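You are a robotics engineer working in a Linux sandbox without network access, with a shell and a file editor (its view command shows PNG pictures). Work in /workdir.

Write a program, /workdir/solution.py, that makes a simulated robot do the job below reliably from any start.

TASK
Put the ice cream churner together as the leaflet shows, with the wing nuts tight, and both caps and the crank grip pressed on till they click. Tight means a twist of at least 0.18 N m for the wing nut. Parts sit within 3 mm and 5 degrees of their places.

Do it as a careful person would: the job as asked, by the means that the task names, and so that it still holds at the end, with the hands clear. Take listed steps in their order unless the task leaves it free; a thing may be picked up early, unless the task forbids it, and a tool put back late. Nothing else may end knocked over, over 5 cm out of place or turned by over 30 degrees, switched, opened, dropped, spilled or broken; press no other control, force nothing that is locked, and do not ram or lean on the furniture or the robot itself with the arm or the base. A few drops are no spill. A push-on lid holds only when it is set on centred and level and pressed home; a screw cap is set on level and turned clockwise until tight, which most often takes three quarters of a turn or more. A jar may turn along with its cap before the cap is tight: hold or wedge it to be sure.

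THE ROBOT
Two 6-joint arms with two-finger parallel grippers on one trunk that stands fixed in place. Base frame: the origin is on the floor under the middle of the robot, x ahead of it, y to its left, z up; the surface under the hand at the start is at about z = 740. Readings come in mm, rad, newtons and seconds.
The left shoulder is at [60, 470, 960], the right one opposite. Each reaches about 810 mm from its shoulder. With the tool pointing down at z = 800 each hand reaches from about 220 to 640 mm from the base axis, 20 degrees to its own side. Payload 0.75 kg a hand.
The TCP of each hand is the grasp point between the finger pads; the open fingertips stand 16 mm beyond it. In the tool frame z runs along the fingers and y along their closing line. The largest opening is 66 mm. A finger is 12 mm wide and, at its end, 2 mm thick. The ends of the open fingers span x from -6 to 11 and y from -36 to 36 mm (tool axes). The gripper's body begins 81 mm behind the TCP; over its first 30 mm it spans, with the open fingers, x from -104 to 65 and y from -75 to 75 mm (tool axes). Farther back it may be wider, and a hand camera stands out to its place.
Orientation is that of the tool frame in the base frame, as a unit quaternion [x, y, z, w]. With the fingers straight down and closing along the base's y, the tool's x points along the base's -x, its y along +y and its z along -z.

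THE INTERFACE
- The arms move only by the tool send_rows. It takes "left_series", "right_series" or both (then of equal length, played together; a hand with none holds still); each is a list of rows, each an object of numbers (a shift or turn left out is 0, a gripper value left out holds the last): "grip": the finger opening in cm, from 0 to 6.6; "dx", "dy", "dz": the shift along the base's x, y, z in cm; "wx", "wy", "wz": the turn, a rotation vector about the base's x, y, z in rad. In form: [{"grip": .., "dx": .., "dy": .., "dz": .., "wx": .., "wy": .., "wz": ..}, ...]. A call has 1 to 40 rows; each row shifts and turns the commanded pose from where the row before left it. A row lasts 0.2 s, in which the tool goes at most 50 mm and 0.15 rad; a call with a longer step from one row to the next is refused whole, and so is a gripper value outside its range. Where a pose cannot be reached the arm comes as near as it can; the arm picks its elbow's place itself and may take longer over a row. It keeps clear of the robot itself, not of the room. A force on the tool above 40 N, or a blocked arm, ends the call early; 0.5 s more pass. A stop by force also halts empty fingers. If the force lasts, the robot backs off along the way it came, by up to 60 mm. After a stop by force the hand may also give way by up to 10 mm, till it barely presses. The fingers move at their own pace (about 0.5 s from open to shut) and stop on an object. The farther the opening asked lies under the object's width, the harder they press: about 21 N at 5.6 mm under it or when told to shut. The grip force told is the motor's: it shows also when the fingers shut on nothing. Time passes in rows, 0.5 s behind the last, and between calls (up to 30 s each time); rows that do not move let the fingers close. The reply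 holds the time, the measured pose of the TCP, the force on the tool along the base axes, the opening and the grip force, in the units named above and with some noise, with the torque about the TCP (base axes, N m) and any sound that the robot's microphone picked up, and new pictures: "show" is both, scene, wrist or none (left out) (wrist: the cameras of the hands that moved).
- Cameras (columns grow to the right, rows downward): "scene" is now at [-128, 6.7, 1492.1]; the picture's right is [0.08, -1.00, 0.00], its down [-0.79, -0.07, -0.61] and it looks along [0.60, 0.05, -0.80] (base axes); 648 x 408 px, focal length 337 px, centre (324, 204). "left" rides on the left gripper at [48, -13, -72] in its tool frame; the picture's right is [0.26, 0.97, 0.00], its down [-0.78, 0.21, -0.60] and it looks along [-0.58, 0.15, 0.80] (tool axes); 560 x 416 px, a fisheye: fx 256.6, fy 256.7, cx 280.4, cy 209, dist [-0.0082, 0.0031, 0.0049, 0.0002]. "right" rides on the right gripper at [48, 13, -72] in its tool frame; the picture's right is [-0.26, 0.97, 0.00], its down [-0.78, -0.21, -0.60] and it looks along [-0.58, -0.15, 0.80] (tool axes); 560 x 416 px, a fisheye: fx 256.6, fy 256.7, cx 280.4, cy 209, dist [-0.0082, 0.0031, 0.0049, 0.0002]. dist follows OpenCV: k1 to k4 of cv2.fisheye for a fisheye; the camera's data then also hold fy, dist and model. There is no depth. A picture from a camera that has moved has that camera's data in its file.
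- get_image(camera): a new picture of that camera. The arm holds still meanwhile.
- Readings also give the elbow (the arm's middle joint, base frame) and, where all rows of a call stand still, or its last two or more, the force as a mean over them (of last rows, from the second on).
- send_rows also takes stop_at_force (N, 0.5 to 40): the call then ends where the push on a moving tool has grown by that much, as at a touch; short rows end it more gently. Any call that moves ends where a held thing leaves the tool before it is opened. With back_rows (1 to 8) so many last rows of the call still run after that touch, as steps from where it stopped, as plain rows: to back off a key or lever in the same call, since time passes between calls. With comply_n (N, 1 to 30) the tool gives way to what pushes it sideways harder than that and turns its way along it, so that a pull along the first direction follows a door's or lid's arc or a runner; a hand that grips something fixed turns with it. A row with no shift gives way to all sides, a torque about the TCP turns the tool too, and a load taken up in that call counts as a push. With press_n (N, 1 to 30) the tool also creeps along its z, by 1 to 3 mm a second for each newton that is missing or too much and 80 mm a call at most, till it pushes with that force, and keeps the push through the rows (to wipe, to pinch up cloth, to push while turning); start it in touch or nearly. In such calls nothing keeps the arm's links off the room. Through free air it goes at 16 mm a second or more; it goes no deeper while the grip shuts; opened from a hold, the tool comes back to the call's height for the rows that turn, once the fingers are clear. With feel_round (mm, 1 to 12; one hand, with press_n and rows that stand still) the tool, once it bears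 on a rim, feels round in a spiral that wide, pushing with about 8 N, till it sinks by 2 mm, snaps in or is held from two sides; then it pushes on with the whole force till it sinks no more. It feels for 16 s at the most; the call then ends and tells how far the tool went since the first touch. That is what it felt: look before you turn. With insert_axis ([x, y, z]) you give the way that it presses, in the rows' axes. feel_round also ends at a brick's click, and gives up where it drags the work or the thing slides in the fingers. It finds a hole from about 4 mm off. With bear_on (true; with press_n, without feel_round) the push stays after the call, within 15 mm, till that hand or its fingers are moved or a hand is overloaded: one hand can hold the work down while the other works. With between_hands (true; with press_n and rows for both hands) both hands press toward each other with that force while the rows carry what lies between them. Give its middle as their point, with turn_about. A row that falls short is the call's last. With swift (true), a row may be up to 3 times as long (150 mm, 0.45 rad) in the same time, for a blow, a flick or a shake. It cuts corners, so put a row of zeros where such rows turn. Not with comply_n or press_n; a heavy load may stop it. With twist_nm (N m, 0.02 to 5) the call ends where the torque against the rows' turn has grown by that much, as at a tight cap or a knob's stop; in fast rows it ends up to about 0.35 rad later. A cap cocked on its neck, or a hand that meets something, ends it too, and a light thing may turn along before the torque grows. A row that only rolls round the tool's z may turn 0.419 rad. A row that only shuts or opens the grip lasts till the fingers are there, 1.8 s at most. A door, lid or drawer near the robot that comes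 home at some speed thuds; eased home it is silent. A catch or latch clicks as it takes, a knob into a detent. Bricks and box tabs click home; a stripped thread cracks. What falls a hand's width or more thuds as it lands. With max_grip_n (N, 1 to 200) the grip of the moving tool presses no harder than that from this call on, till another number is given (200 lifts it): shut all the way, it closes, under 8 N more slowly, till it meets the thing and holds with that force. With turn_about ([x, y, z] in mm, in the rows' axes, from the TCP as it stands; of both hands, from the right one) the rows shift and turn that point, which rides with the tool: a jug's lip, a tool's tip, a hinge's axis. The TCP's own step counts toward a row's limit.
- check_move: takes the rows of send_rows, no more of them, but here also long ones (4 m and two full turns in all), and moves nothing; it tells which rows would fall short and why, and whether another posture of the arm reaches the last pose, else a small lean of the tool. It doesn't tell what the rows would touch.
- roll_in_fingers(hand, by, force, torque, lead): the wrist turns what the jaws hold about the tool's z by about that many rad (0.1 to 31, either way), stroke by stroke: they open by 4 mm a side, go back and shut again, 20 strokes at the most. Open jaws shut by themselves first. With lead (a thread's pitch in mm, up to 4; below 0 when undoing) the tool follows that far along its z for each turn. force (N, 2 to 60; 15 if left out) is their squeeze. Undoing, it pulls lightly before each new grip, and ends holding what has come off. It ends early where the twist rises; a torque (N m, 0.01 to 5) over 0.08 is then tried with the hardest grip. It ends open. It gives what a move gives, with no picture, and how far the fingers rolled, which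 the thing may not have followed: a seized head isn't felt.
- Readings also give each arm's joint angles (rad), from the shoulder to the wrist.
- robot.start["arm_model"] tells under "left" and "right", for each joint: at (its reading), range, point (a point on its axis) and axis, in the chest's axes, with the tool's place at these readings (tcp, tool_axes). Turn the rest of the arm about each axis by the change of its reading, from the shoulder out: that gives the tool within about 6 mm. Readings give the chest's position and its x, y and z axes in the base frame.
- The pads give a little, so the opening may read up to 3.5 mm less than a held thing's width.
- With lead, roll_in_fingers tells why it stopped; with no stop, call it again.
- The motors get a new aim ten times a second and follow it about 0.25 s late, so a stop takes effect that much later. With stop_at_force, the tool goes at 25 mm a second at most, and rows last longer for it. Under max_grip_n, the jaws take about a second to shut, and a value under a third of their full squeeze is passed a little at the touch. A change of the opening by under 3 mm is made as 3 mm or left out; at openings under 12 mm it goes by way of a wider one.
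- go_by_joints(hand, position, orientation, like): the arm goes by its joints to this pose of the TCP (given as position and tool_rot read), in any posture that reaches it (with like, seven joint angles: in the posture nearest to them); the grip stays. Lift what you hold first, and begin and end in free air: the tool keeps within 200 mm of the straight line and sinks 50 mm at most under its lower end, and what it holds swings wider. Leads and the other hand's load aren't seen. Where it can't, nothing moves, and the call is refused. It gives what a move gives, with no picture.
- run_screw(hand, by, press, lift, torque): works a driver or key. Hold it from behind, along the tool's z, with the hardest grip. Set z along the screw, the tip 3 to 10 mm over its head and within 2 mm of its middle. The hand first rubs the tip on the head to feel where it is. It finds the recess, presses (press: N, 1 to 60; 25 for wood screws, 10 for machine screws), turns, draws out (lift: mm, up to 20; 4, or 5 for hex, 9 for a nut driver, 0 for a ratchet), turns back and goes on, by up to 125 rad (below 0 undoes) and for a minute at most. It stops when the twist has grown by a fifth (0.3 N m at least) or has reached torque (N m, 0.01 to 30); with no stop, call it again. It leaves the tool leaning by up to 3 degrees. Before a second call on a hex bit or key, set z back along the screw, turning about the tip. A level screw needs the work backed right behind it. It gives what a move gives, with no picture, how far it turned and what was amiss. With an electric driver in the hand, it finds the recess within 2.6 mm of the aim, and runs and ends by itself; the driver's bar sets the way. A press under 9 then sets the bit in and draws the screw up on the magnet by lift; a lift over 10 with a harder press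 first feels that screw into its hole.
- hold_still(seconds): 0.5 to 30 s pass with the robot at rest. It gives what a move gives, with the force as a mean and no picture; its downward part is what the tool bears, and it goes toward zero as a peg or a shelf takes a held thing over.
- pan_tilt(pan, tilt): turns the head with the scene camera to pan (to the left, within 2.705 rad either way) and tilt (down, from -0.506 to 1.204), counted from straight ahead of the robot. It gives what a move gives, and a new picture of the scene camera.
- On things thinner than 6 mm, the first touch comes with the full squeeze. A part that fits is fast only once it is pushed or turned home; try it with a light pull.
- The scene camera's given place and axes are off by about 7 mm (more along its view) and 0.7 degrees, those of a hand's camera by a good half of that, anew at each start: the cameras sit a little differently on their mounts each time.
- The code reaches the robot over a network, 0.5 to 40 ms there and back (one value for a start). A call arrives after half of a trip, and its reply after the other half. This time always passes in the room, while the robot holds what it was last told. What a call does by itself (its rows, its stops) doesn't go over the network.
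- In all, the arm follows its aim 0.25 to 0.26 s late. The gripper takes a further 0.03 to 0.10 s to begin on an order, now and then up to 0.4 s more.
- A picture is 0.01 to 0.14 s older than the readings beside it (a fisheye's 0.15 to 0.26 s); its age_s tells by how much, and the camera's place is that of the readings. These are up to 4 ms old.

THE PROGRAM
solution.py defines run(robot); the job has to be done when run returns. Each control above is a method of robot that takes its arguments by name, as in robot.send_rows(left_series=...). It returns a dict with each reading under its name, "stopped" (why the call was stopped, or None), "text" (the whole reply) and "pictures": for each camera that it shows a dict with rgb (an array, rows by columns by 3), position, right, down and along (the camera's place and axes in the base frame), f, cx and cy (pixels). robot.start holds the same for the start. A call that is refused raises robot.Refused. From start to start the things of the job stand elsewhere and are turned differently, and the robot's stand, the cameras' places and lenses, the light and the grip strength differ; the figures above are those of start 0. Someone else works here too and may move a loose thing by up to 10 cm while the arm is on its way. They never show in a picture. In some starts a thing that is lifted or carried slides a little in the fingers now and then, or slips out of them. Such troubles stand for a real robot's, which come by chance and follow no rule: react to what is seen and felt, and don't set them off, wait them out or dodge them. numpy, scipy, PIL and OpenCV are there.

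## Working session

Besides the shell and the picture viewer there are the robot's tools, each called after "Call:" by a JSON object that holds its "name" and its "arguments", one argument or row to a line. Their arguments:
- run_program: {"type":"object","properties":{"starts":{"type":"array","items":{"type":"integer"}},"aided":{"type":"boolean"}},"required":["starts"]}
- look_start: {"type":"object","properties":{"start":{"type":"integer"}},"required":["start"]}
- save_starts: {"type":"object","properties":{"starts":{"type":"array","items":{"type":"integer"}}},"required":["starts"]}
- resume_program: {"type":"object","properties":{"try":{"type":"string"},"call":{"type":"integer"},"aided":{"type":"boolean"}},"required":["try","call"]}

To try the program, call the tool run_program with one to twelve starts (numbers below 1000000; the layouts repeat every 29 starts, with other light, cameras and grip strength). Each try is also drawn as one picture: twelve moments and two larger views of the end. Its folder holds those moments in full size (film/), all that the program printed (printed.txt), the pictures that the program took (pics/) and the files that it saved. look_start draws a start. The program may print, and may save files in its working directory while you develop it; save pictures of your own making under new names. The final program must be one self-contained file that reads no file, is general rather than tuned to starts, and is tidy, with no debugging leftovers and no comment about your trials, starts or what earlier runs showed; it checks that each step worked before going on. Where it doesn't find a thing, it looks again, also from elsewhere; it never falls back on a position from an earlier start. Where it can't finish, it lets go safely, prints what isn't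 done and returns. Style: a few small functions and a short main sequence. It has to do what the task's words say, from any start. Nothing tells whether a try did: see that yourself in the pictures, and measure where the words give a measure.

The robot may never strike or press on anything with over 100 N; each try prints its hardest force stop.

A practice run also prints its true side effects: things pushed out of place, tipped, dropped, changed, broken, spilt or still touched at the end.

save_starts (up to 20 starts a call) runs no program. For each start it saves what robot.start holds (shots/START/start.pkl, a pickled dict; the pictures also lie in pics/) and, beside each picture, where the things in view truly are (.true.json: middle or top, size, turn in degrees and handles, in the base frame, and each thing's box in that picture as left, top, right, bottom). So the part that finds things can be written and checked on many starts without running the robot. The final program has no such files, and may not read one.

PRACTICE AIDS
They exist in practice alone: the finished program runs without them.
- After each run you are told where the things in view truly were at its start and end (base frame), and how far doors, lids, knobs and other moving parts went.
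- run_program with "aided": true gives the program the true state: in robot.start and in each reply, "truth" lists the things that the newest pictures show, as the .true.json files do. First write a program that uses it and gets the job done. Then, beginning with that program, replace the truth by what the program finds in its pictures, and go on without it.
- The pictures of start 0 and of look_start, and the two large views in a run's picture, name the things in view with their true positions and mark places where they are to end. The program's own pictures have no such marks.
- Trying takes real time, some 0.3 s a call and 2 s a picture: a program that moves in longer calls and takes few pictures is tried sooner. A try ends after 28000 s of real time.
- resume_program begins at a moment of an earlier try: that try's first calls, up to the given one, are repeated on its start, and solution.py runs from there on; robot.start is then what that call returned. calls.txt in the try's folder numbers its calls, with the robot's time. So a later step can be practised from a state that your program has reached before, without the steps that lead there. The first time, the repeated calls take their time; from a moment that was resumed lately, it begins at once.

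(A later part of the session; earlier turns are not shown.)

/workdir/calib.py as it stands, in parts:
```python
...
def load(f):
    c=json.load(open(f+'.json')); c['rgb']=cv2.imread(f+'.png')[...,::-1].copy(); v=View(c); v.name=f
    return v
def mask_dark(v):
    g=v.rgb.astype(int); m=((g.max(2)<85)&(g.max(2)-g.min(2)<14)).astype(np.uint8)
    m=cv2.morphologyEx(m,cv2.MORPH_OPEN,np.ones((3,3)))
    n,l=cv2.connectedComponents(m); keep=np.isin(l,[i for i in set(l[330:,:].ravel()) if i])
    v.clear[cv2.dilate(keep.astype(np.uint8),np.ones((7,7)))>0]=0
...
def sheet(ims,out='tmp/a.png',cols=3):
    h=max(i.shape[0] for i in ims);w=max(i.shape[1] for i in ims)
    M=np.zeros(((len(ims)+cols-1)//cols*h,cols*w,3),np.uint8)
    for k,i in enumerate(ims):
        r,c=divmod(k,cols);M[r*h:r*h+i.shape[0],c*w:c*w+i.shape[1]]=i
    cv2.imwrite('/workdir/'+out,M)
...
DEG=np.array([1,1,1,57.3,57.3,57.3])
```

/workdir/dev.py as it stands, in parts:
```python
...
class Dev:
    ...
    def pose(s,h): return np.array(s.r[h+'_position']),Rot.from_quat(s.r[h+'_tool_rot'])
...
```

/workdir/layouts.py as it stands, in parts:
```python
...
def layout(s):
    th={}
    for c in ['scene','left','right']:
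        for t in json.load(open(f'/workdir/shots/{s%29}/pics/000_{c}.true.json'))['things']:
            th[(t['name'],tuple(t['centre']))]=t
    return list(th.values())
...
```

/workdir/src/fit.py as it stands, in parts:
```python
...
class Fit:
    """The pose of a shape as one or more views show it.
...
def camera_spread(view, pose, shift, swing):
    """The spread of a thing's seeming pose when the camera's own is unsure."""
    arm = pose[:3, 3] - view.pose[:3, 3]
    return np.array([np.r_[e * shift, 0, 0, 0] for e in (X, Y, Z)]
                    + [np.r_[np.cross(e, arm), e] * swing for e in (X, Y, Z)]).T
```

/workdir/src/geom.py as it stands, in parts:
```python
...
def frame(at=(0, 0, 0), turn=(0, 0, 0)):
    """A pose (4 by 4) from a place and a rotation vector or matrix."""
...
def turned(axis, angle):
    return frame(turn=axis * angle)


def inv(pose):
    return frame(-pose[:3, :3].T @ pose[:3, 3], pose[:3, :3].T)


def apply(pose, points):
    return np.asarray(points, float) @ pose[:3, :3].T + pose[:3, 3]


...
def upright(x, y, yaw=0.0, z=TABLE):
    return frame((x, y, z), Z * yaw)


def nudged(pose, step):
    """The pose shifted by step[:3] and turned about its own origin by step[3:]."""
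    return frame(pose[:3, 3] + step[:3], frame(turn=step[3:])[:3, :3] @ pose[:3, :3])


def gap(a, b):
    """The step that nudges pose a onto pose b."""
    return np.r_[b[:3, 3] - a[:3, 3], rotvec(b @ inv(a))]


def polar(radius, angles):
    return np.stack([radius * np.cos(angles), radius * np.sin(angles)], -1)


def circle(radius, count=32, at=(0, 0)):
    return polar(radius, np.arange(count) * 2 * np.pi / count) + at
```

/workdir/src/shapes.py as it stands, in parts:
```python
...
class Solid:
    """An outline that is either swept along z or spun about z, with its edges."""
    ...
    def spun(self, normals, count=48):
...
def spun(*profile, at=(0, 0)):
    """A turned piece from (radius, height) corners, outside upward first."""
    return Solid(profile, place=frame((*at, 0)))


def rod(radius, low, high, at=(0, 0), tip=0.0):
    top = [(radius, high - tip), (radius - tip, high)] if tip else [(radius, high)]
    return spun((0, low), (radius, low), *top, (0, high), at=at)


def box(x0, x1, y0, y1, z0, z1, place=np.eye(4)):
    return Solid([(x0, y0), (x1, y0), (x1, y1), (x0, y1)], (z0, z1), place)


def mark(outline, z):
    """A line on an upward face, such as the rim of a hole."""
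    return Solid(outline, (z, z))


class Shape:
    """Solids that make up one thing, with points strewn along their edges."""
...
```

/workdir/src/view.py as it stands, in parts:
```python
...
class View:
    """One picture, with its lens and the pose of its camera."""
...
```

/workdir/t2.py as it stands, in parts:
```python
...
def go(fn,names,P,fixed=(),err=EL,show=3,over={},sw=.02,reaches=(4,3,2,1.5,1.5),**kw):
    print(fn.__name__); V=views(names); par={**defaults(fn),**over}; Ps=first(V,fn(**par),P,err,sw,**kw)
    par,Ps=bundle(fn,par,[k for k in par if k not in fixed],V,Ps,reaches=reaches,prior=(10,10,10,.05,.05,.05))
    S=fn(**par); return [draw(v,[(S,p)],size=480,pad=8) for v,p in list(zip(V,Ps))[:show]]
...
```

View /workdir/tmp/a.png

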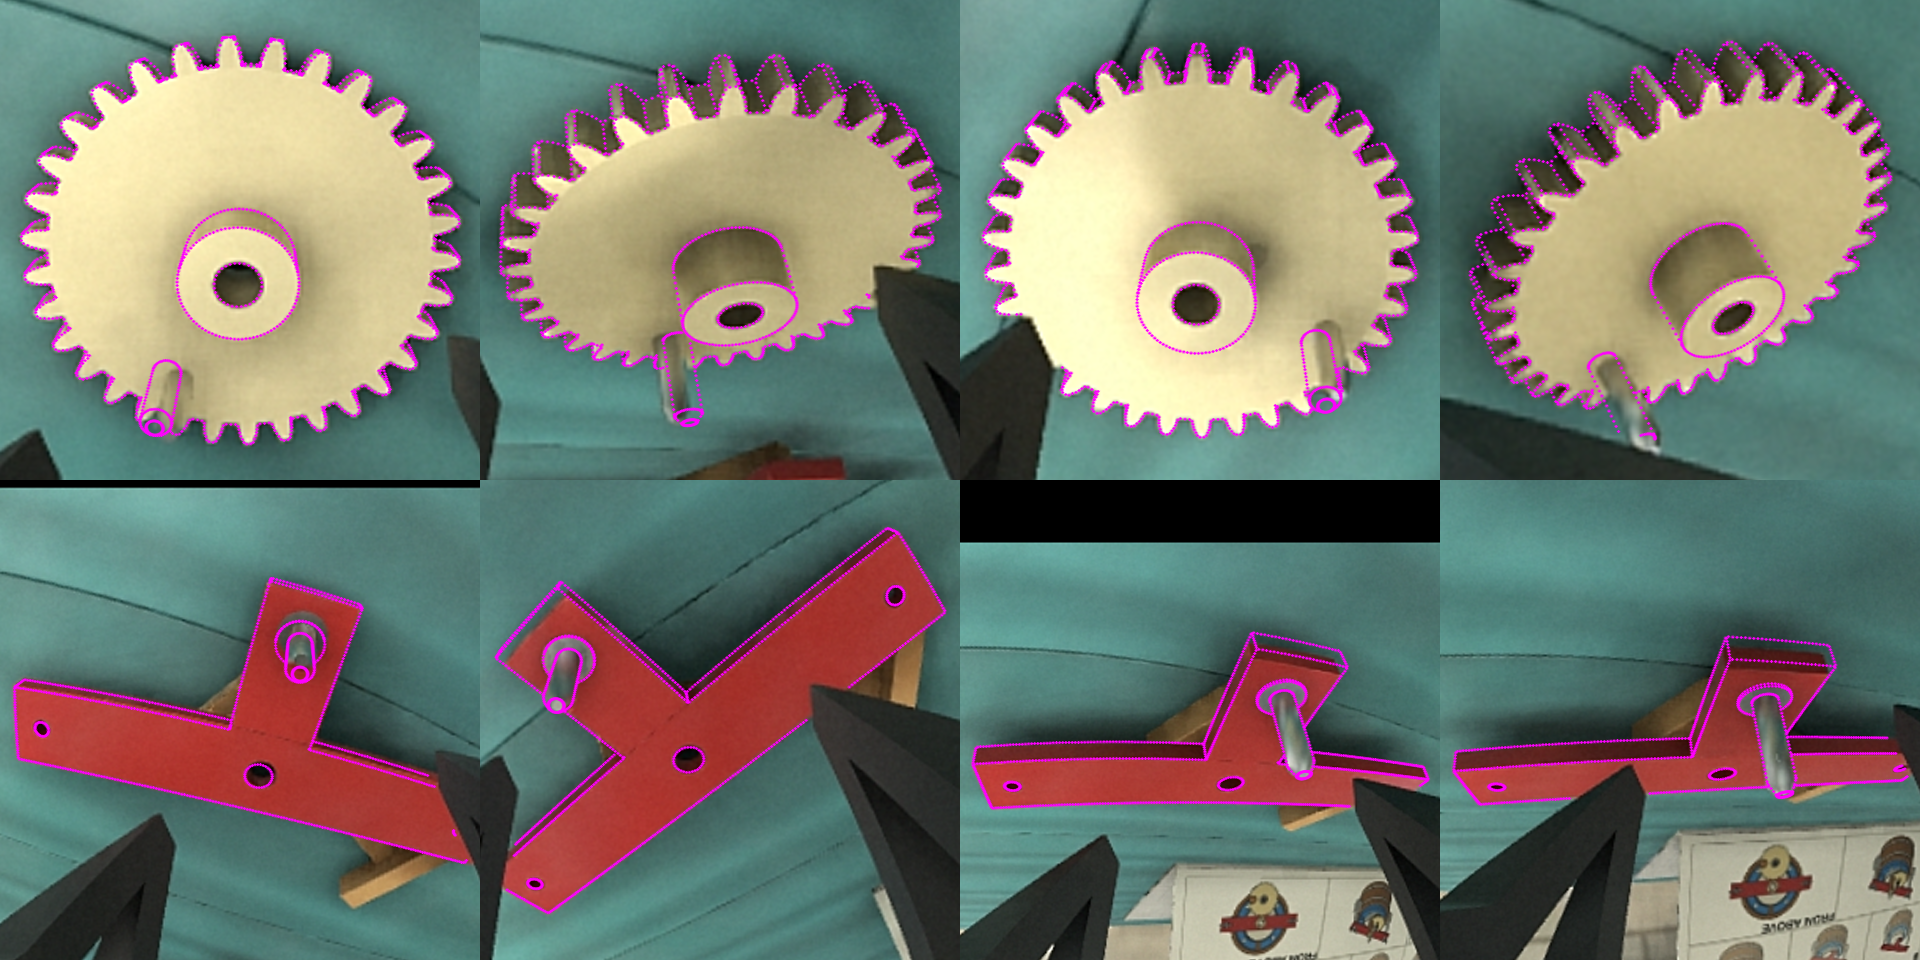

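```bash
cd /workdir; cat > t3.py <<'E'
from t2 import *
from t1 import tub
I=[]
I+=go(large,['048_right','052_right','045_right','041_right','094_right','018_right'],upright(345,-238,np.radians(-1)),fixed=('N','Rt'),err=(2.5,0,0),sw=.02,show=2,over=dict(ph=5.625,px=30,pr=3,hr=10.5,tz=4,tp=1.8))
I+=go(bridge,['097_right','094_right','101_right','104_right','048_right'],upright(472,-157,np.radians(-83),754)@frame((0,26.5,0)),fixed=('L',),err=(2.5,0,0),sw=.03,show=1,over=dict(al=70,w=17,aw=15,ex=90,tp=2,tz=4))
I+=go(small,['194_left'],upright(521,47,np.radians(56)),fixed=('N','Rt'),show=1)
N=upright(265,-362,np.radians(109),746.5)
for sg in (1,-1):
  pass
I+=go(cap,['024_right','028_right','032_right','036_right','041_right','052_right'],upright(371,-340),fixed=('h',),err=(2.5,0,0),show=2)
I+=go(cap,['110_right','104_right','097_right'],upright(411,-12),fixed=('h',),err=(2.5,0,0),show=1,over=dict(R=7.5))
go(tub,[f'{n}_left' for n in (118,121,126,129,135,140,144,149,153,158,185)],upright(325,117,np.radians(-166)),fixed=('L','bo','bt'),over=dict(Ro=77.8,Ri=69.6,H=89.5,Rr=45,rh0=9,ph=150,rh=69,rt=1.75,bz0=50,bz1=86,b2=23,b3=65,b4=75))
print([t for t in __import__('layouts').layout(5) if t['name'] in('wing nut','wooden crank grip')])
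sheet(I,cols=4)
E
python3 t3.py | grep -v "^   "
```

```text
large
med res 0.17090142119362178 {'Rr': 36.9, 'wr': 2.13, 'wm': 1.79, 'wt': 0.86, 'ph': 5.52, 't': 7.9, 'hr': 10.47, 'h': 19.83, 'r': 4.1, 'px': 28.91, 'pr': 2.88, 'tp': 1.6, 'tz': 4.11}
bridge
med res 0.16952218153777204 {'w': 17.02, 't': 7.58, 'aw': 15.03, 'al': 69.41, 'ay': 55.46, 'ar': 3.97, 'wr': 8.01, 'wt': 0.81, 'hr': 5.41, 'er': 3.36, 'ex': 90.31, 'tp': 2.22, 'tz': 3.48}
small
med res 0.2079562011127069 {'Rr': 12.05, 'wr': 2.01, 'wm': 1.87, 'wt': 0.74, 'ph': -3.24, 't': 8.07, 'hr': 9.48, 'sq': 3.16}
cap
med res 0.16419536060718334 {'R': 8.77, 'c': 1.95}
cap
med res 0.12331400425320731 {'R': 7.44, 'c': 2.0}
tub
med res 0.25493445231951595 {'Ro': 78.45, 'Ri': 69.62, 'H': 89.15, 'F': 7.93, 'Rr': 45.01, 'rh0': 7.76, 'pr': 6.91, 'ph': 149.15, 'sr': 2.57, 'rin': 50.8, 'rh': 68.34, 'rt': 1.8, 'bz0': 49.02, 'bz1': 85.37, 'bw': 11.21, 'b1': 12.66, 'b2': 23.1, 'b3': 64.42, 'b4': 74.55, 'rw': -0.13}
[{'name': 'wing nut', 'centre': [265.0, -362.0, 746.0], 'size': [34.0, 15.0, 20.0], 'yaw': 109.0, 'tilt': 97, 'foot_top_z': [738.0, 755.0], 'box': [55, 111, 73, 133]}, {'name': 'wing nut', 'centre': [290.0, -91.0, 746.0], 'size': [34.0, 15.0, 20.0], 'yaw': 53.0, 'tilt': 97, 'foot_top_z': [738.0, 755.0], 'box': [199, 60, 227, 84]}, {'name': 'wooden crank grip', 'centre': [304.0, -150.0, 749.0], 'size': [19.0, 19.0, 45.0], 'yaw': -178.0, 'tilt': 90, 'foot_top_z': [740.0, 759.0], 'box': [158, 75, 191, 116]}]
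```

View /workdir/tmp/a.png

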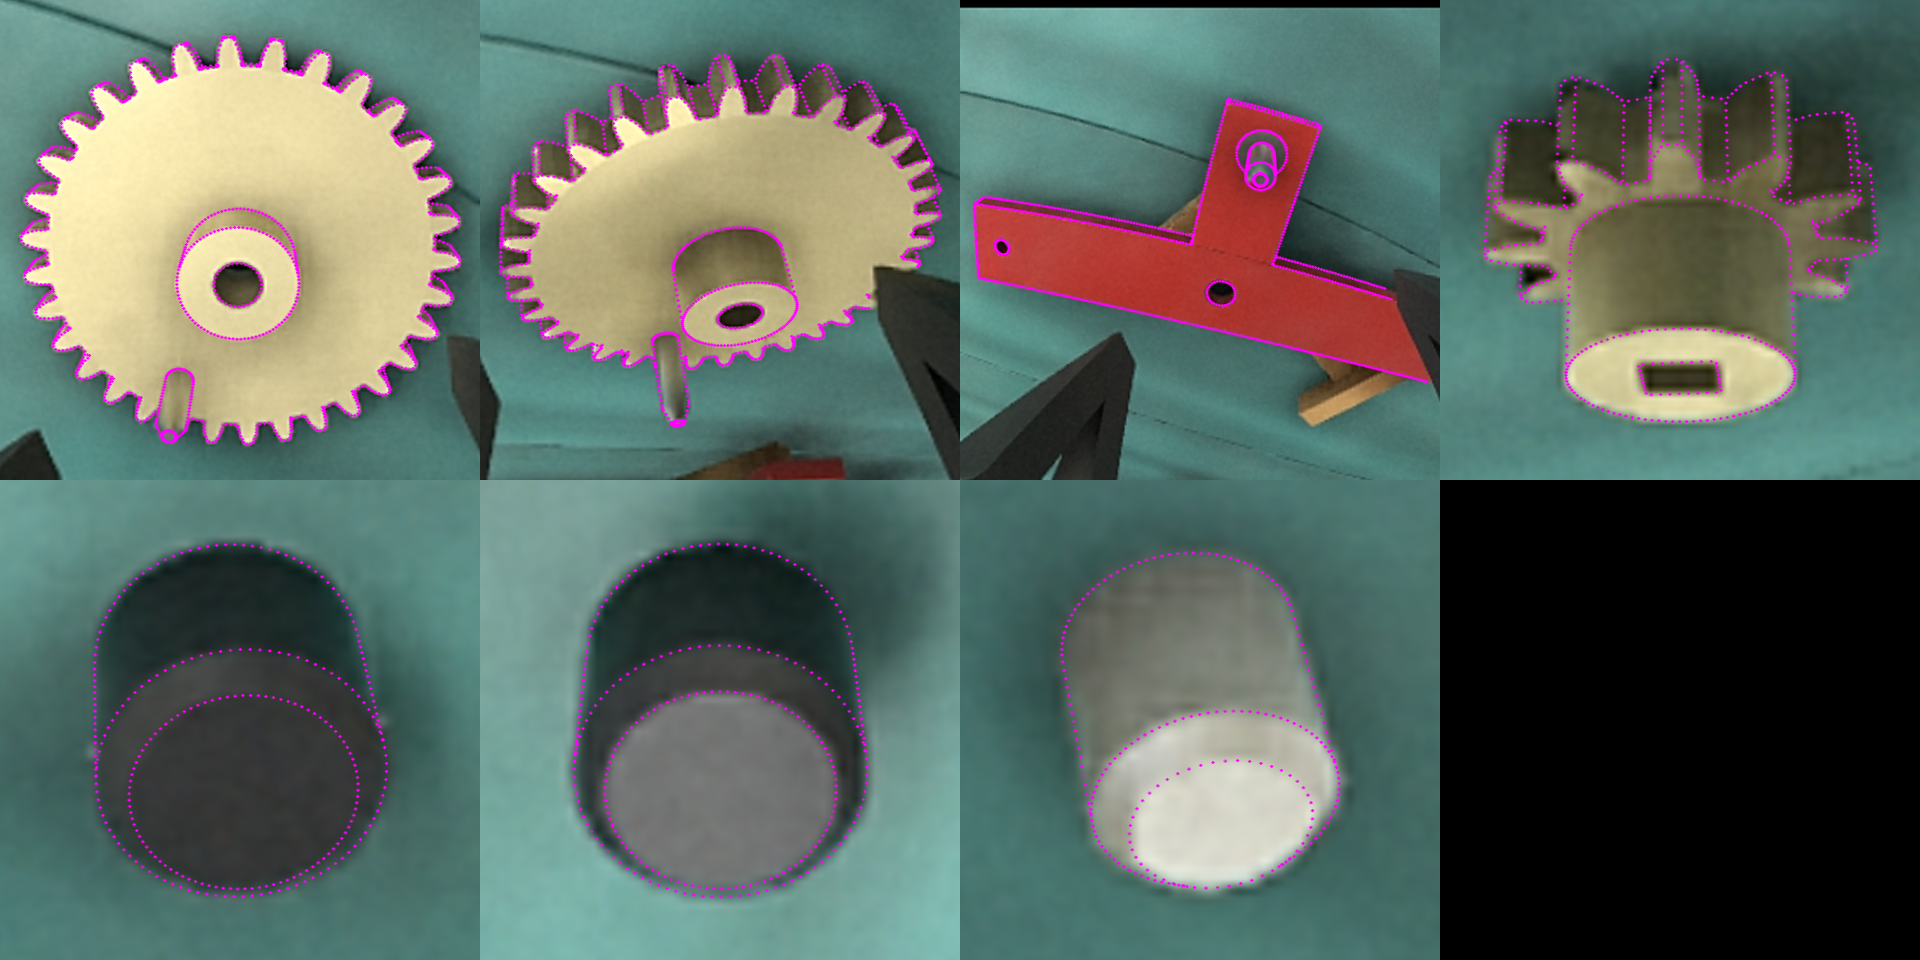

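```bash
cd /workdir; cat > t3.py <<'E'
from t2 import *
I=[]
for sg in (1,):
  N=upright(265,-362,np.radians(109),746.3)@turned(X,sg*np.radians(97))@frame((0,0,-10))
  print(N[:3,2])
  I+=go(nut,['008_right','011_right','015_right','018_right'],N,fixed=('cx',),err=(2.5,0,0),show=4)
  N=upright(290,-91,np.radians(53),746.3)@turned(X,sg*np.radians(97))@frame((0,0,-10))
  I+=go(nut,['078_right','081_right','085_right','090_right','074_right'],N,fixed=('cx',),err=(2.5,0,0),show=4)
sheet(I,cols=4)
E
python3 t3.py 
```

```text
[ 0.94  0.32 -0.12]
nut
   008_right 0.39 0 [-4.12 -6.19  2.52  2.22  0.55  0.12]
   011_right 0.53 0 [ 0.25  2.63  4.4   1.24  1.27 -0.58]
   015_right 0.55 0 [ 4.42 -7.7  -0.22  1.83  1.9  -0.28]
   018_right 0.49 0 [ 4.39 -5.94 -1.92  3.    1.34 -0.13]
med res 0.1755521489651714 {'r0': 7.41, 'r1': 6.08, 'h': 11.15, 'r': 4.1, 't': 1.6, 'ax': 7.33, 'az': 2.73, 'bx': 12.95, 'bz': 5.88, 'cz': 16.16, 'dx': 14.9, 'dz': 19.99, 'ex': 9.77, 'ez': 18.78, 'fx': 5.73, 'fz': 11.81}
nut
   078_right 0.51 0 [1.3  7.94 7.09 3.23 0.51 0.44]
   081_right 0.47 0 [ 2.07  2.15  5.41  3.11  0.52 -0.88]
   085_right 0.61 0 [ 5.99  0.54 -2.15  4.02 -1.46 -0.06]
   090_right 0.59 0 [ 5.83 -1.21 -0.26  4.06 -0.59 -0.88]
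   074_right 0.51 0 [ 2.34 -0.14 -0.04  4.1  -0.41 -0.23]
med res 0.19682648338385228 {'r0': 7.32, 'r1': 6.12, 'h': 11.32, 'r': 3.82, 't': 1.64, 'ax': 6.81, 'az': 2.53, 'bx': 13.03, 'bz': 6.06, 'cz': 16.31, 'dx': 14.94, 'dz': 20.35, 'ex': 9.89, 'ez': 19.27, 'fx': 5.81, 'fz': 12.12}
```

View /workdir/tmp/a.png

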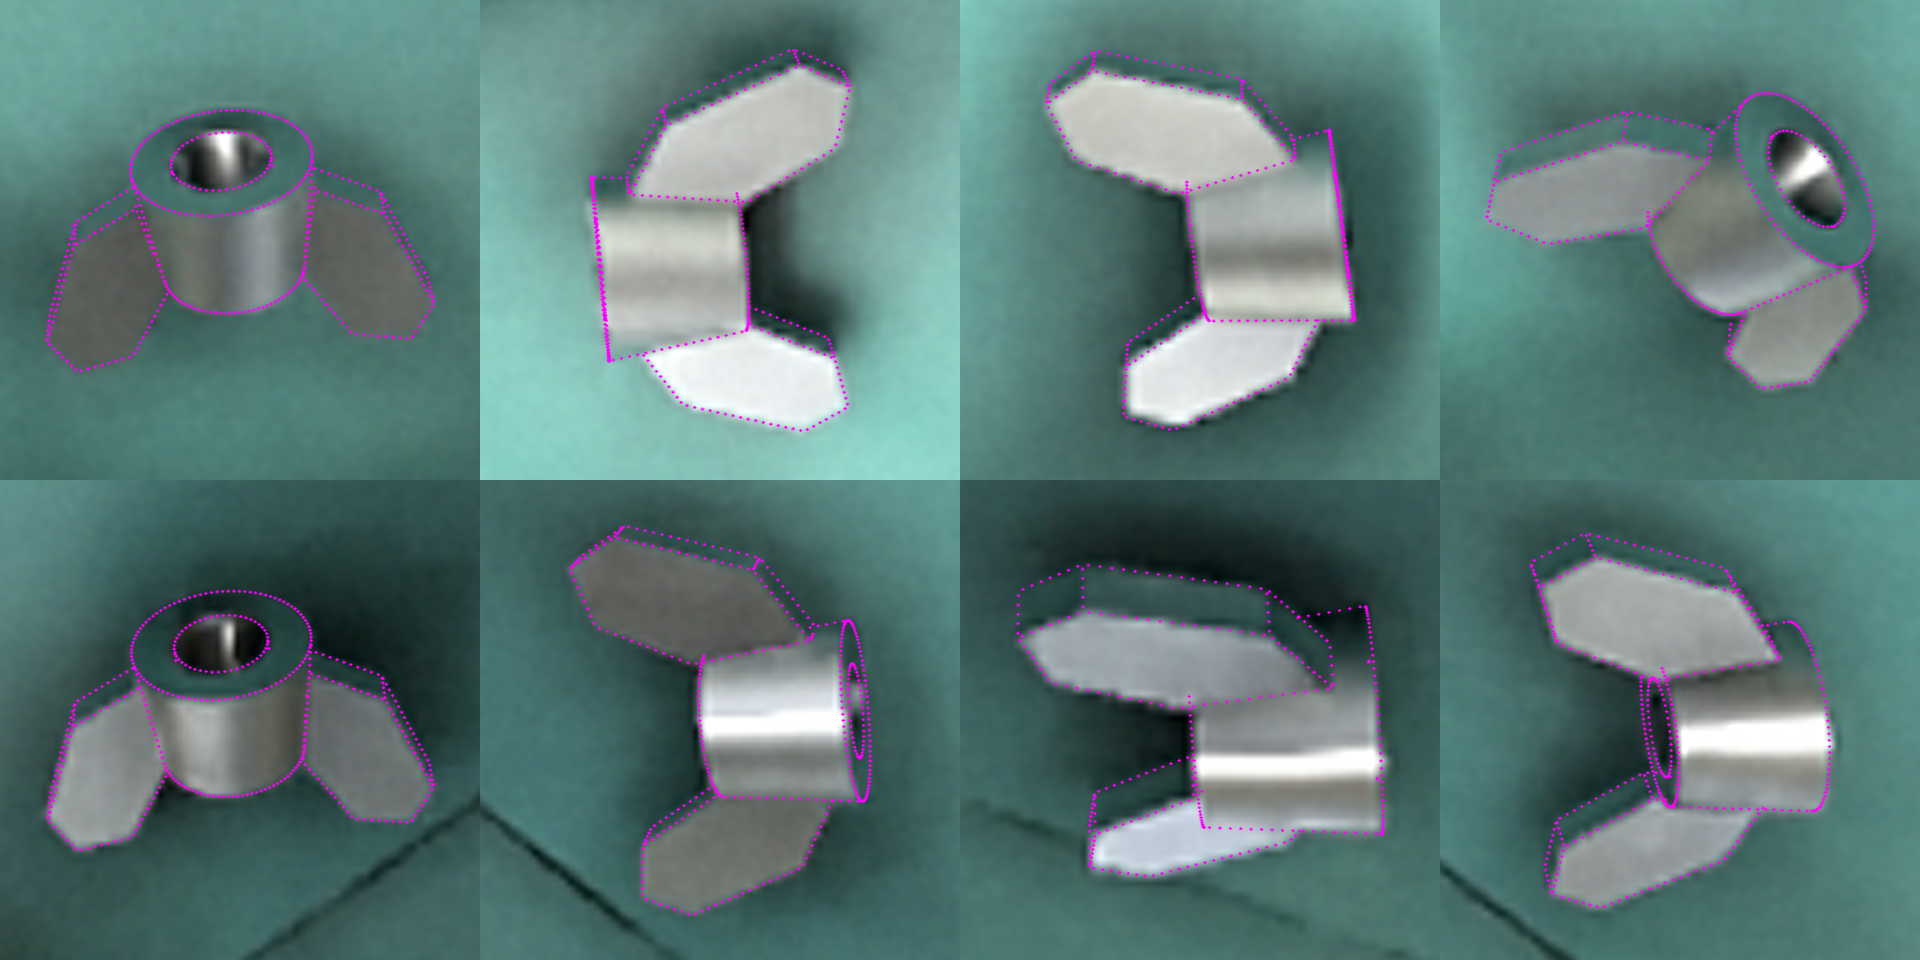

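```bash
cd /workdir; cat > src/parts.py <<'E'
from shapes import *


# ---------------------------------------------------------------- the parts (mm, each standing as it is fitted)

POST, POST_TOP, TUB_FLOOR = 90.0, 150.0, 8.0
AXLE, CRANK = np.array([0, -55.4]), np.array([29.0, 0])


def pin(radius, low, high, at=(0, 0), taper=4.0):
    return spun((0, low), (radius, low), (radius, high - taper), (0.45 * radius, high), (0, high), at=at)


def teeth(count, tip, root, phase=0.0):
    flank = [(root, 2.1), ((root + tip) / 2, 1.8), (tip, 0.8)]
    corners = [(r, -w) for r, w in flank] + flank[::-1]
    return [polar(r, phase + 2 * np.pi * k / count + w / r) for k in range(count) for r, w in corners]


def square(half):
    return [(half, half), (-half, half), (-half, -half), (half, -half)]


def quarters(count=4):
    return [turned(Z, 2 * np.pi * k / count) for k in range(count)]


ARC = np.radians(np.linspace(-39.5, 39.5, 13))
WING = [(6.9, 2.6), (13, 6), (17, 16.2), (14.9, 20), (9.8, 19), (5.8, 11.8)]
SHAPES = {
    "tub": Shape(
        spun((0, 0), (78, 0), (78, 13), (78.6, 13), (78.6, 23), (78, 23), (78, 64.5), (78.6, 64.5), (78.6, 74.5),
             (78, 74.5), (78, 89.5), (69.7, 89.5), (69.7, 8), (0, 8)),
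        spun((43, 8), (45, 8), (45, 16), (43, 16)),
        *[box(51, 69.7, -1.8, 1.8, 8, 68.5, turn) for turn in quarters()],
        *[box(78, 100, -11, 11, 49, 85.5, turn) for turn in quarters(2)],
        *[rod(7, 85.5, POST_TOP, (x, 0)) for x in (POST, -POST)],
        *[pin(2.9, POST_TOP, 166, (x, 0), 2.5) for x in (POST, -POST)], spacing=2.5),
    "pack": Shape(Solid(np.r_[polar(67, ARC), polar(46, ARC[::-1])], (0, 96)), rod(5, 96, 99, (56.4, 0)), spacing=2),
    "can": Shape(spun((0, 0), (42, 0), (42, 115), (41, 115), (41, 1.5), (0, 1.5)), spacing=2),
    "dasher": Shape(
        rod(5, 0, 141), Solid(square(3), (141, 160)), pin(2.5, 160, 172, taper=2),
        *[box(31, 38, -1.75, 1.75, 0, 96, turn) for turn in quarters()],
        *[box(5, 31, -1.75, 1.75, z, z + 7, turn) for turn in quarters() for z in (0, 44.5, 89)]),
    "lid": Shape(spun((5.4, 0), (40, 0), (40, 6), (44, 6), (44, 10), (12.7, 10), (12.7, 26), (5.4, 26))),
    "bridge": Shape(
        Solid([(-103, 17), (-103, -17), (-15, -17), (-15, -69.5), (15, -69.5), (15, -17), (103, -17), (103, 17)],
              (0, 8)),
        rod(8, 8, 9, AXLE), pin(4, 9, 38, AXLE), mark(circle(5.4), 8),
        *[mark(circle(3.4, at=(x, 0)), 8) for x in (POST, -POST)], spacing=1.2),
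    "large gear": Shape(Solid(teeth(32, 42, 36.9, np.pi / 32), (0, 8)), rod(10.5, 8, 20), mark(circle(4.2), 20),
                        pin(2.9, 8, 28, CRANK), spacing=1.2),
    "small gear": Shape(Solid(teeth(12, 17, 12), (0, 8)), rod(9.5, 8, 20), mark(square(3.2), 20), spacing=0.8),
    "nut": Shape(spun((3.9, 0), (7.4, 0), (6.1, 11.2), (3.9, 11.2)),
                 *[Solid(WING, (-1.6, 1.6), turn @ turned(X, np.pi / 2)) for turn in quarters(2)], spacing=0.7),
    "grip": Shape(spun((3, 0), (9.5, 0), (9.5, 43), (7.5, 45), (0, 45), (0, 20), (3, 20)), spacing=1),
    "black cap": Shape(rod(8.8, 0, 16, tip=2), spacing=0.8),
    "white cap": Shape(rod(7.5, 0, 16, tip=2), spacing=0.8),
}
E
cat > tru.py <<'E'
"""dev: poses of the things from a truth list"""
import sys; sys.path.insert(0,'/workdir/src')
from parts import *
NAMES={'churn tub':'tub','cold pack':'pack','churn can':'can','churn dasher':'dasher','churn lid':'lid','churn bridge':'bridge','small gear':'small gear','large gear':'large gear','wing nut':'nut','white shaft cap':'white cap','black axle cap':'black cap','wooden crank grip':'grip','wooden rest':'rest'}
def true_pose(t):
    k=NAMES.get(t['name']); 
    if k not in SHAPES: return k,None
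    P=SHAPES[k].ends.reshape(-1,3); c=(P.min(0)+P.max(0))/2
    return k,frame(t['centre'],Z*np.radians(t['yaw']))@turned(X,np.radians(t.get('tilt',0)))@frame(-c)
E
cat > t4.py <<'E'
from calib import *
from tru import *
from layouts import layout
from kine import *
T=[true_pose(t) for t in layout(5)]
T=[(k,p) for k,p in T if p is not None and k not in('grip',)]
for k,p in T:
    if k!='bridge' and k!='nut': p[2,3]=740
    print(k,p[:3,3])
class Scene:
    def __init__(s,T):
        s.T=T
        s.points=np.concatenate([apply(p,SHAPES[k].points) for k,p in T]); s.pieces=np.concatenate([SHAPES[k].pieces@p[:3,:3].T for k,p in T])
        s.faces=np.concatenate([SHAPES[k].faces@p[:3,:3].T for k,p in T]); s.sharp=np.concatenate([SHAPES[k].sharp for k,p in T])
        s.owner=np.concatenate([[i]*len(SHAPES[k].points) for i,(k,p) in enumerate(T)])
    showing=Shape.showing
    def blocks(s,pts,eye):
        h=np.zeros(len(pts),bool)
        for k,p in s.T: h[~h]=SHAPES[k].blocks(apply(inv(p),pts[~h]),apply(inv(p),eye))
        return h
S=Scene([t for t in T if t[0] not in('dasher','nut')])
if __name__=='__main__':
  out={}
  for run in('5','34'):
    L=[l for l in pickle.load(open(f'runs/009_start{run}/log.pkl','rb')) if l['kind']=='pic' and l['tag']=='tour']
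    I=[]
    for side in('left','right'):
        err=[]
        for l in L:
            if l['side']!=side: continue
            v=View(l['pic']); mask_dark(v)
            e=np.median(err,0) if len(err)>2 else np.zeros(6)
            G=v.pose@inv(nudged(v.pose,e))
            f=Fit(v,S,G,camera_spread(v,G,6,.05 if len(err)<3 else .025))
            f=Fit(v,S,f.pose,camera_spread(v,f.pose,6,.025),wide=False)
            true=inv(f.pose)@v.pose; g=gap(v.pose,true)
            if f.score>.4: err.append(g)
            print(run,side,'%.2f'%f.score,g*DEG,l['q'])
            out.setdefault((run,side),[]).append(dict(q=l['q'],aim=l['aim'],read=v.pose,true=true,score=f.score))
  pickle.dump(out,open('tmp/tour.pkl','wb'))
E
time python3 t4.py
```

```text
tub [325. 117. 740.]
pack [564.25 512.   740.  ]
pack [317.54 587.16 740.  ]
pack [587.55 353.62 740.  ]
pack [499.25 235.17 740.  ]
can [395. 439. 740.]
dasher [246. 289. 740.]
lid [240. 470. 740.]
bridge [ 498.05 -153.8   754.  ]
small gear [521.  47. 740.]
large gear [ 345. -238.  740.]
nut [ 255.62 -365.23  747.22]
nut [282.07 -85.03 747.22]
white cap [411. -12. 740.]
black cap [ 371. -340.  740.]
5 left 0.60 [-3.21 -3.53 -4.88  4.04  0.48 -6.14] [-0.19 -0.01  1.76 -0.05  1.47 -1.77]
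5 left 0.63 [ 5.12 -7.34 -2.04  5.02 -1.7  -6.02] [-0.29  0.2   1.5  -0.31  1.37  2.52]
5 left 0.62 [-2.98 -1.31 -6.27  4.78 -0.62 -6.32] [-0.45 -0.23  2.   -0.01  1.31 -1.69]
5 left 0.59 [ 7.21  7.63 -5.23  5.99 -3.25 -5.3 ] [-0.59 -0.68  2.26 -0.25  1.13  0.46]
5 left 0.64 [-5.11  1.53 -7.91  5.25 -0.25 -5.43] [-0.16 -0.22  1.76 -0.19  1.36 -0.96]
5 left 0.66 [ 6.78  4.51 -0.01  4.76 -4.03 -4.97] [-1.17 -0.09  1.72  0.31  1.29 -0.39]
5 left 0.65 [ 7.66 -0.99 -0.17  5.18 -1.78 -5.45] [-0.37 -0.29  1.86 -0.22  1.52  1.96]
5 left 0.63 [ 8.79  5.65 -3.19  6.41 -3.23 -6.12] [-0.76 -0.56  2.37  0.01  0.75  0.04]
5 left 0.68 [ 8.54 -6.86  3.12  4.87 -4.54 -6.46] [-1.02 -0.02  1.96  0.11  0.83  1.32]
5 left 0.65 [ 5.18 -4.39 -0.65  5.31 -1.42 -5.17] [-0.18  0.18  1.37 -0.34  1.54  2.18]
5 left 0.64 [-0.97  2.83 -4.56  4.94 -2.48 -5.92] [-0.64  0.33  1.32 -0.16  1.44  0.  ]
5 left 0.61 [ 8.03  8.    0.01  5.2  -2.37 -5.89] [-0.77 -0.4   2.15  0.09  1.28  0.14]
5 left 0.64 [-4.37  0.53 -4.45  4.57 -1.79 -3.64] [-0.65  0.63  0.61 -0.03  1.89 -0.29]
5 left 0.62 [ 7.41 -0.53  0.37  5.11 -2.77 -5.37] [-0.74  0.32  1.34 -0.03  1.37  1.  ]
5 left 0.57 [-0.98  5.75 -6.38  6.99 -0.6  -6.35] [-0.19 -0.69  2.53 -0.15  0.84  0.07]
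5 left 0.63 [ 1.08  5.5  -4.48  4.23 -2.97 -5.86] [-0.95  0.07  1.57 -0.03  1.46 -0.51]
5 left 0.69 [ 6.94  6.51  1.52  7.05 -1.7  -4.63] [-0.63 -0.64  2.3   0.31  1.03 -0.16]
5 left 0.57 [-7.78 -2.3  -6.71  4.36 -1.36 -5.86] [-0.62  0.43  1.3   0.    1.56 -1.38]
5 left 0.63 [-2.97  5.11 -4.59  5.29 -0.93 -6.82] [-0.46 -0.1   2.02  0.04  1.18 -0.51]
5 left 0.62 [ -4.05 -10.74  -6.36   4.93  -1.93  -4.24] [-0.65  0.45  0.95  0.06  1.71 -2.55]
5 left 0.67 [-3.91  1.72 -7.04  4.15 -2.57 -4.66] [-0.87  0.05  1.4   0.01  1.71 -1.27]
5 left 0.63 [ 0.95  6.65 -4.22  5.94 -0.14 -5.21] [-0.21 -0.4   1.93 -0.17  1.39  0.13]
5 left 0.65 [ 4.83 -7.52 -0.1   4.31 -1.75 -5.7 ] [-0.64  0.38  1.32  0.    1.65  2.29]
5 left 0.58 [ 8.75 -3.62  3.96  6.53 -3.4  -6.16] [-0.68 -0.25  2.18  0.1   0.64  1.3 ]
5 left 0.60 [-4.1   2.93 -2.43  4.45 -0.65 -5.76] [-0.48  0.11  1.59  0.01  1.64 -0.54]
5 left 0.60 [ 8.26 -3.73  1.3   4.97 -3.71 -5.88] [-0.76 -0.25  2.   -0.14  1.11  1.84]
5 right 0.67 [ 1.73 -3.71  4.97  0.02  3.14  1.1 ] [ 1.06  0.58  1.08 -0.21  1.21  1.97]
5 right 0.59 [  5.63 -11.86   7.     1.3    2.71   2.06] [ 1.02  0.54  1.    0.2   1.42 -0.58]
5 right 0.68 [ 9.15 -8.94  4.22  1.26  3.76  1.6 ] [ 1.03  0.63  0.97 -0.02  1.63 -1.51]
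5 right 0.65 [  2.28 -10.78   6.03   1.35   3.3    2.16] [ 0.95  0.16  1.26 -0.01  1.76 -0.33]
5 right 0.64 [ 7.62 -9.15  3.87  1.42  3.58  1.65] [ 0.99  0.51  1.1  -0.02  1.66 -1.36]
5 right 0.69 [-4.2  -5.91  6.99  1.56  2.82  1.43] [ 0.73  0.52  1.05 -0.08  1.68  0.36]
5 right 0.64 [  0.53 -10.94   3.65   0.92   2.5    1.05] [ 1.    0.05  1.7   0.01  1.1  -0.37]
5 right 0.66 [ 0.37 -8.47  2.15 -0.81  2.4  -0.69] [ 1.04  0.03  1.93 -0.48  0.76  0.33]
5 right 0.70 [-1.88 -9.23  5.04  2.2   1.98  1.75] [ 0.64  0.25  1.36  0.15  1.47 -0.34]
5 right 0.66 [  2.49 -13.02   2.23  -0.05   2.25   0.39] [ 1.17 -0.28  2.09 -0.23  0.83 -0.59]
5 right 0.68 [ 4.57 -5.23  0.4   2.3   0.6   1.07] [ 0.38 -0.3   2.17  0.41  0.83 -2.35]
5 right 0.68 [-2.65 -9.01  2.86  1.22  2.44  1.2 ] [ 0.9  -0.18  1.94  0.02  1.14 -0.18]
5 right 0.60 [  8.32 -12.46   6.6    1.06   3.28   2.72] [ 1.04  0.88  0.42  0.05  1.83 -0.79]
5 right 0.76 [ 2.13 -1.68  7.94  2.12  1.52  0.97] [ 0.42 -0.36  2.22  0.36  0.8   1.37]
5 right 0.67 [  3.25 -11.33   2.7    1.59   2.66   1.53] [ 0.91  0.06  1.58  0.08  1.33 -0.95]
5 right 0.65 [ 5.24 -8.8   0.35  1.11  2.63  1.65] [ 0.99 -0.16  1.7  -0.06  1.31 -1.64]
5 right 0.64 [ 7.74 -9.33  4.96  1.73  2.6   2.36] [ 0.85  0.7   0.76  0.14  1.63 -1.55]
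5 right 0.73 [  0.27 -10.82   0.42   0.52   2.31   0.25] [ 0.92 -0.17  2.05 -0.21  0.86 -0.4 ]
5 right 0.65 [  6.21 -10.02   1.43   2.05   2.46   1.88] [ 0.75  0.37  1.22  0.1   1.41 -1.46]
5 right 0.66 [  0.87 -11.72   4.01   0.12   3.04   0.62] [ 1.17  0.09  1.71 -0.25  1.19 -0.12]
5 right 0.63 [ 1.91 -3.33  8.17  0.32  2.78  0.96] [1.05 0.38 1.45 0.02 0.93 1.72]
5 right 0.66 [ 0.36 -8.32  8.1   1.21  3.33  1.16] [ 1.04  0.43  1.29 -0.    1.51  0.26]
5 right 0.63 [-2.13 -7.55  8.82  1.78  2.35  1.85] [0.79 0.59 1.01 0.16 1.45 0.76]
5 right 0.67 [-1.48 -6.69  2.75 -0.24  2.23  0.11] [ 1.11  0.03  1.79 -0.24  0.83  1.07]
5 right 0.70 [  2.4  -10.96   3.68   1.54   3.04   1.91] [ 0.93 -0.06  1.59  0.01  1.56 -0.76]
5 right 0.68 [-2.52 -4.24  2.55  0.26  2.1   0.29] [ 1.06 -0.26  2.13 -0.18  0.84  1.31]
34 left 0.60 [-5.08 -0.9  -1.36  4.91  0.34 -6.82] [-0.19 -0.02  1.75 -0.05  1.47 -1.77]
34 left 0.66 [  1.94 -10.82   2.29   4.83  -1.36  -6.71] [-0.29  0.2   1.5  -0.3   1.37  2.52]
34 left 0.62 [-3.07  3.63 -2.22  5.35 -0.95 -6.94] [-0.46 -0.24  2.01 -0.    1.3  -1.7 ]
34 left 0.59 [ 9.23  4.64 -0.41  5.86 -4.14 -5.79] [-0.59 -0.68  2.25 -0.25  1.13  0.46]
34 left 0.66 [-2.66  4.3  -5.24  6.13 -0.67 -5.89] [-0.17 -0.22  1.77 -0.19  1.36 -0.97]
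34 left 0.63 [ 9.97  0.83  5.07  4.77 -4.62 -5.54] [-1.18 -0.09  1.73  0.31  1.28 -0.39]
34 left 0.66 [ 6.18 -6.11  4.65  4.81 -1.61 -5.95] [-0.37 -0.29  1.86 -0.22  1.52  1.96]
34 left 0.68 [11.21  3.09  2.53  6.52 -3.99 -6.51] [-0.76 -0.56  2.37  0.    0.75  0.05]
34 left 0.70 [  5.43 -11.03   6.82   4.67  -4.44  -7.25] [-1.03 -0.02  1.96  0.11  0.83  1.33]
34 left 0.63 [ 4.38 -8.84  3.46  4.85 -1.3  -5.97] [-0.18  0.18  1.37 -0.35  1.54  2.18]
34 left 0.63 [ 5.69  1.78 -1.37  4.65 -2.86 -6.7 ] [-0.64  0.33  1.33 -0.16  1.44  0.01]
34 left 0.62 [11.    2.45  2.63  5.13 -3.13 -6.6 ] [-0.77 -0.4   2.15  0.08  1.28  0.15]
34 left 0.65 [ 2.31 -0.48 -0.83  4.55 -2.27 -4.39] [-0.65  0.63  0.63 -0.04  1.88 -0.3 ]
34 left 0.64 [ 5.85 -6.89  5.22  4.83 -3.38 -6.28] [-0.75  0.32  1.33 -0.03  1.37  1.  ]
34 left 0.62 [ 4.17  8.5  -1.3   6.9  -1.15 -7.05] [-0.18 -0.69  2.53 -0.16  0.84  0.08]
34 left 0.61 [ 6.86  4.23 -1.48  4.08 -3.72 -6.62] [-0.95  0.07  1.57 -0.03  1.46 -0.51]
34 left 0.68 [11.4   3.23  7.72  7.6  -2.13 -5.49] [-0.63 -0.63  2.29  0.3   1.03 -0.16]
34 left 0.57 [-3.31  1.24 -2.6   4.78 -1.71 -6.86] [-0.62  0.43  1.31 -0.    1.55 -1.39]
34 left 0.59 [ 4.6   4.35 -0.07  5.67 -1.01 -7.44] [-0.46 -0.11  2.02  0.05  1.18 -0.51]
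34 left 0.65 [-6.32 -6.18 -2.45  5.29 -1.59 -4.78] [-0.65  0.45  0.94  0.05  1.71 -2.55]
34 left 0.65 [ 1.35  3.39 -2.5   4.63 -2.95 -5.31] [-0.87  0.05  1.39  0.01  1.71 -1.28]
34 left 0.65 [ 5.45  6.71  0.21  6.1  -1.21 -5.93] [-0.21 -0.4   1.94 -0.17  1.38  0.13]
34 left 0.62 [  1.9  -11.4    3.4    3.99  -1.17  -6.18] [-0.64  0.38  1.32  0.01  1.65  2.29]
34 left 0.62 [ 5.56 -8.42  6.75  6.31 -3.62 -6.81] [-0.68 -0.25  2.18  0.11  0.63  1.29]
34 left 0.61 [ 3.62  3.34  0.41  4.6  -0.9  -6.51] [-0.49  0.11  1.59  0.01  1.64 -0.54]
34 left 0.63 [ 4.98 -8.04  5.36  4.81 -3.56 -6.76] [-0.76 -0.25  1.99 -0.14  1.12  1.84]
34 right 0.57 [ 0.51 -5.56  6.5  -0.08  2.93  0.32] [ 1.06  0.59  1.08 -0.21  1.2   1.97]
34 right 0.54 [  8.37 -11.09  11.14   1.33   3.14   1.37] [ 1.02  0.53  1.01  0.2   1.41 -0.57]
34 right 0.56 [ 7.95 -6.24  8.39  1.01  3.82  0.85] [ 1.03  0.62  0.97 -0.02  1.62 -1.51]
34 right 0.58 [  4.33 -10.09   8.7    1.6    3.38   1.43] [ 0.95  0.16  1.26 -0.    1.77 -0.32]
34 right 0.55 [ 7.16 -6.06  6.1   1.35  3.6   0.92] [ 0.99  0.52  1.09 -0.02  1.67 -1.36]
34 right 0.60 [-0.83 -7.99  9.96  1.91  2.71  0.79] [ 0.73  0.52  1.05 -0.08  1.68  0.36]
34 right 0.58 [  2.86 -10.59   8.02   1.07   2.88   0.42] [ 1.    0.05  1.7  -0.    1.1  -0.36]
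34 right 0.61 [  0.55 -11.12   4.91   0.13   2.29  -1.18] [ 1.04  0.04  1.92 -0.47  0.76  0.33]
34 right 0.62 [ 1.24 -9.88  8.21  2.43  2.15  1.09] [ 0.64  0.25  1.36  0.15  1.47 -0.34]
34 right 0.57 [  3.01 -11.7    4.98   0.26   2.58  -0.1 ] [ 1.17 -0.28  2.09 -0.23  0.83 -0.59]
34 right 0.60 [ 2.16 -4.16  5.12  2.22  1.08  0.47] [ 0.39 -0.29  2.16  0.4   0.83 -2.34]
34 right 0.62 [ 0.34 -9.16  6.54  1.56  2.6   0.4 ] [ 0.9  -0.18  1.94  0.02  1.14 -0.18]
34 right 0.51 [  9.08 -10.25   9.51   1.17   3.44   1.83] [ 1.05  0.88  0.43  0.05  1.82 -0.79]
34 right 0.67 [-0.28 -5.71  8.66  2.24  1.38  0.2 ] [ 0.42 -0.36  2.22  0.36  0.79  1.37]
34 right 0.55 [ 5.34 -9.14  7.19  1.61  3.04  1.05] [ 0.91  0.06  1.57  0.08  1.33 -0.94]
34 right 0.54 [ 2.56 -6.72  4.38  0.89  2.83  0.76] [ 1.   -0.16  1.71 -0.06  1.31 -1.63]
34 right 0.59 [ 8.11 -7.3   8.42  1.6   2.99  1.62] [ 0.85  0.69  0.8   0.14  1.6  -1.56]
34 right 0.61 [  0.65 -10.17   4.11   0.93   2.46  -0.34] [ 0.93 -0.18  2.05 -0.21  0.85 -0.4 ]
34 right 0.57 [ 4.95 -8.65  5.41  2.07  2.56  1.17] [ 0.75  0.38  1.21  0.09  1.41 -1.45]
34 right 0.59 [ 2.59 -9.95  8.24  0.28  3.27 -0.07] [ 1.17  0.09  1.71 -0.25  1.19 -0.12]
34 right 0.51 [ 2.76 -8.41 10.39  0.62  2.83  0.22] [1.05 0.37 1.46 0.02 0.93 1.73]
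34 right 0.59 [ 3.64 -9.29 11.23  1.34  3.42  0.51] [ 1.04  0.44  1.29 -0.    1.51  0.26]
34 right 0.56 [  1.26 -10.1   11.57   1.91   2.43   1.1 ] [0.79 0.59 1.02 0.16 1.45 0.76]
34 right 0.61 [ -0.48 -10.24   5.58   0.19   2.28  -0.52] [ 1.11  0.02  1.8  -0.25  0.84  1.08]
34 right 0.58 [ 3.37 -9.55  5.82  1.68  3.15  1.14] [ 0.93 -0.06  1.59  0.    1.56 -0.75]
34 right 0.61 [-1.89 -8.5   5.32  0.41  2.23 -0.4 ] [ 1.06 -0.26  2.13 -0.18  0.83  1.32]
real	0m24.282s
user	0m39.000s
sys	0m0.940s
```

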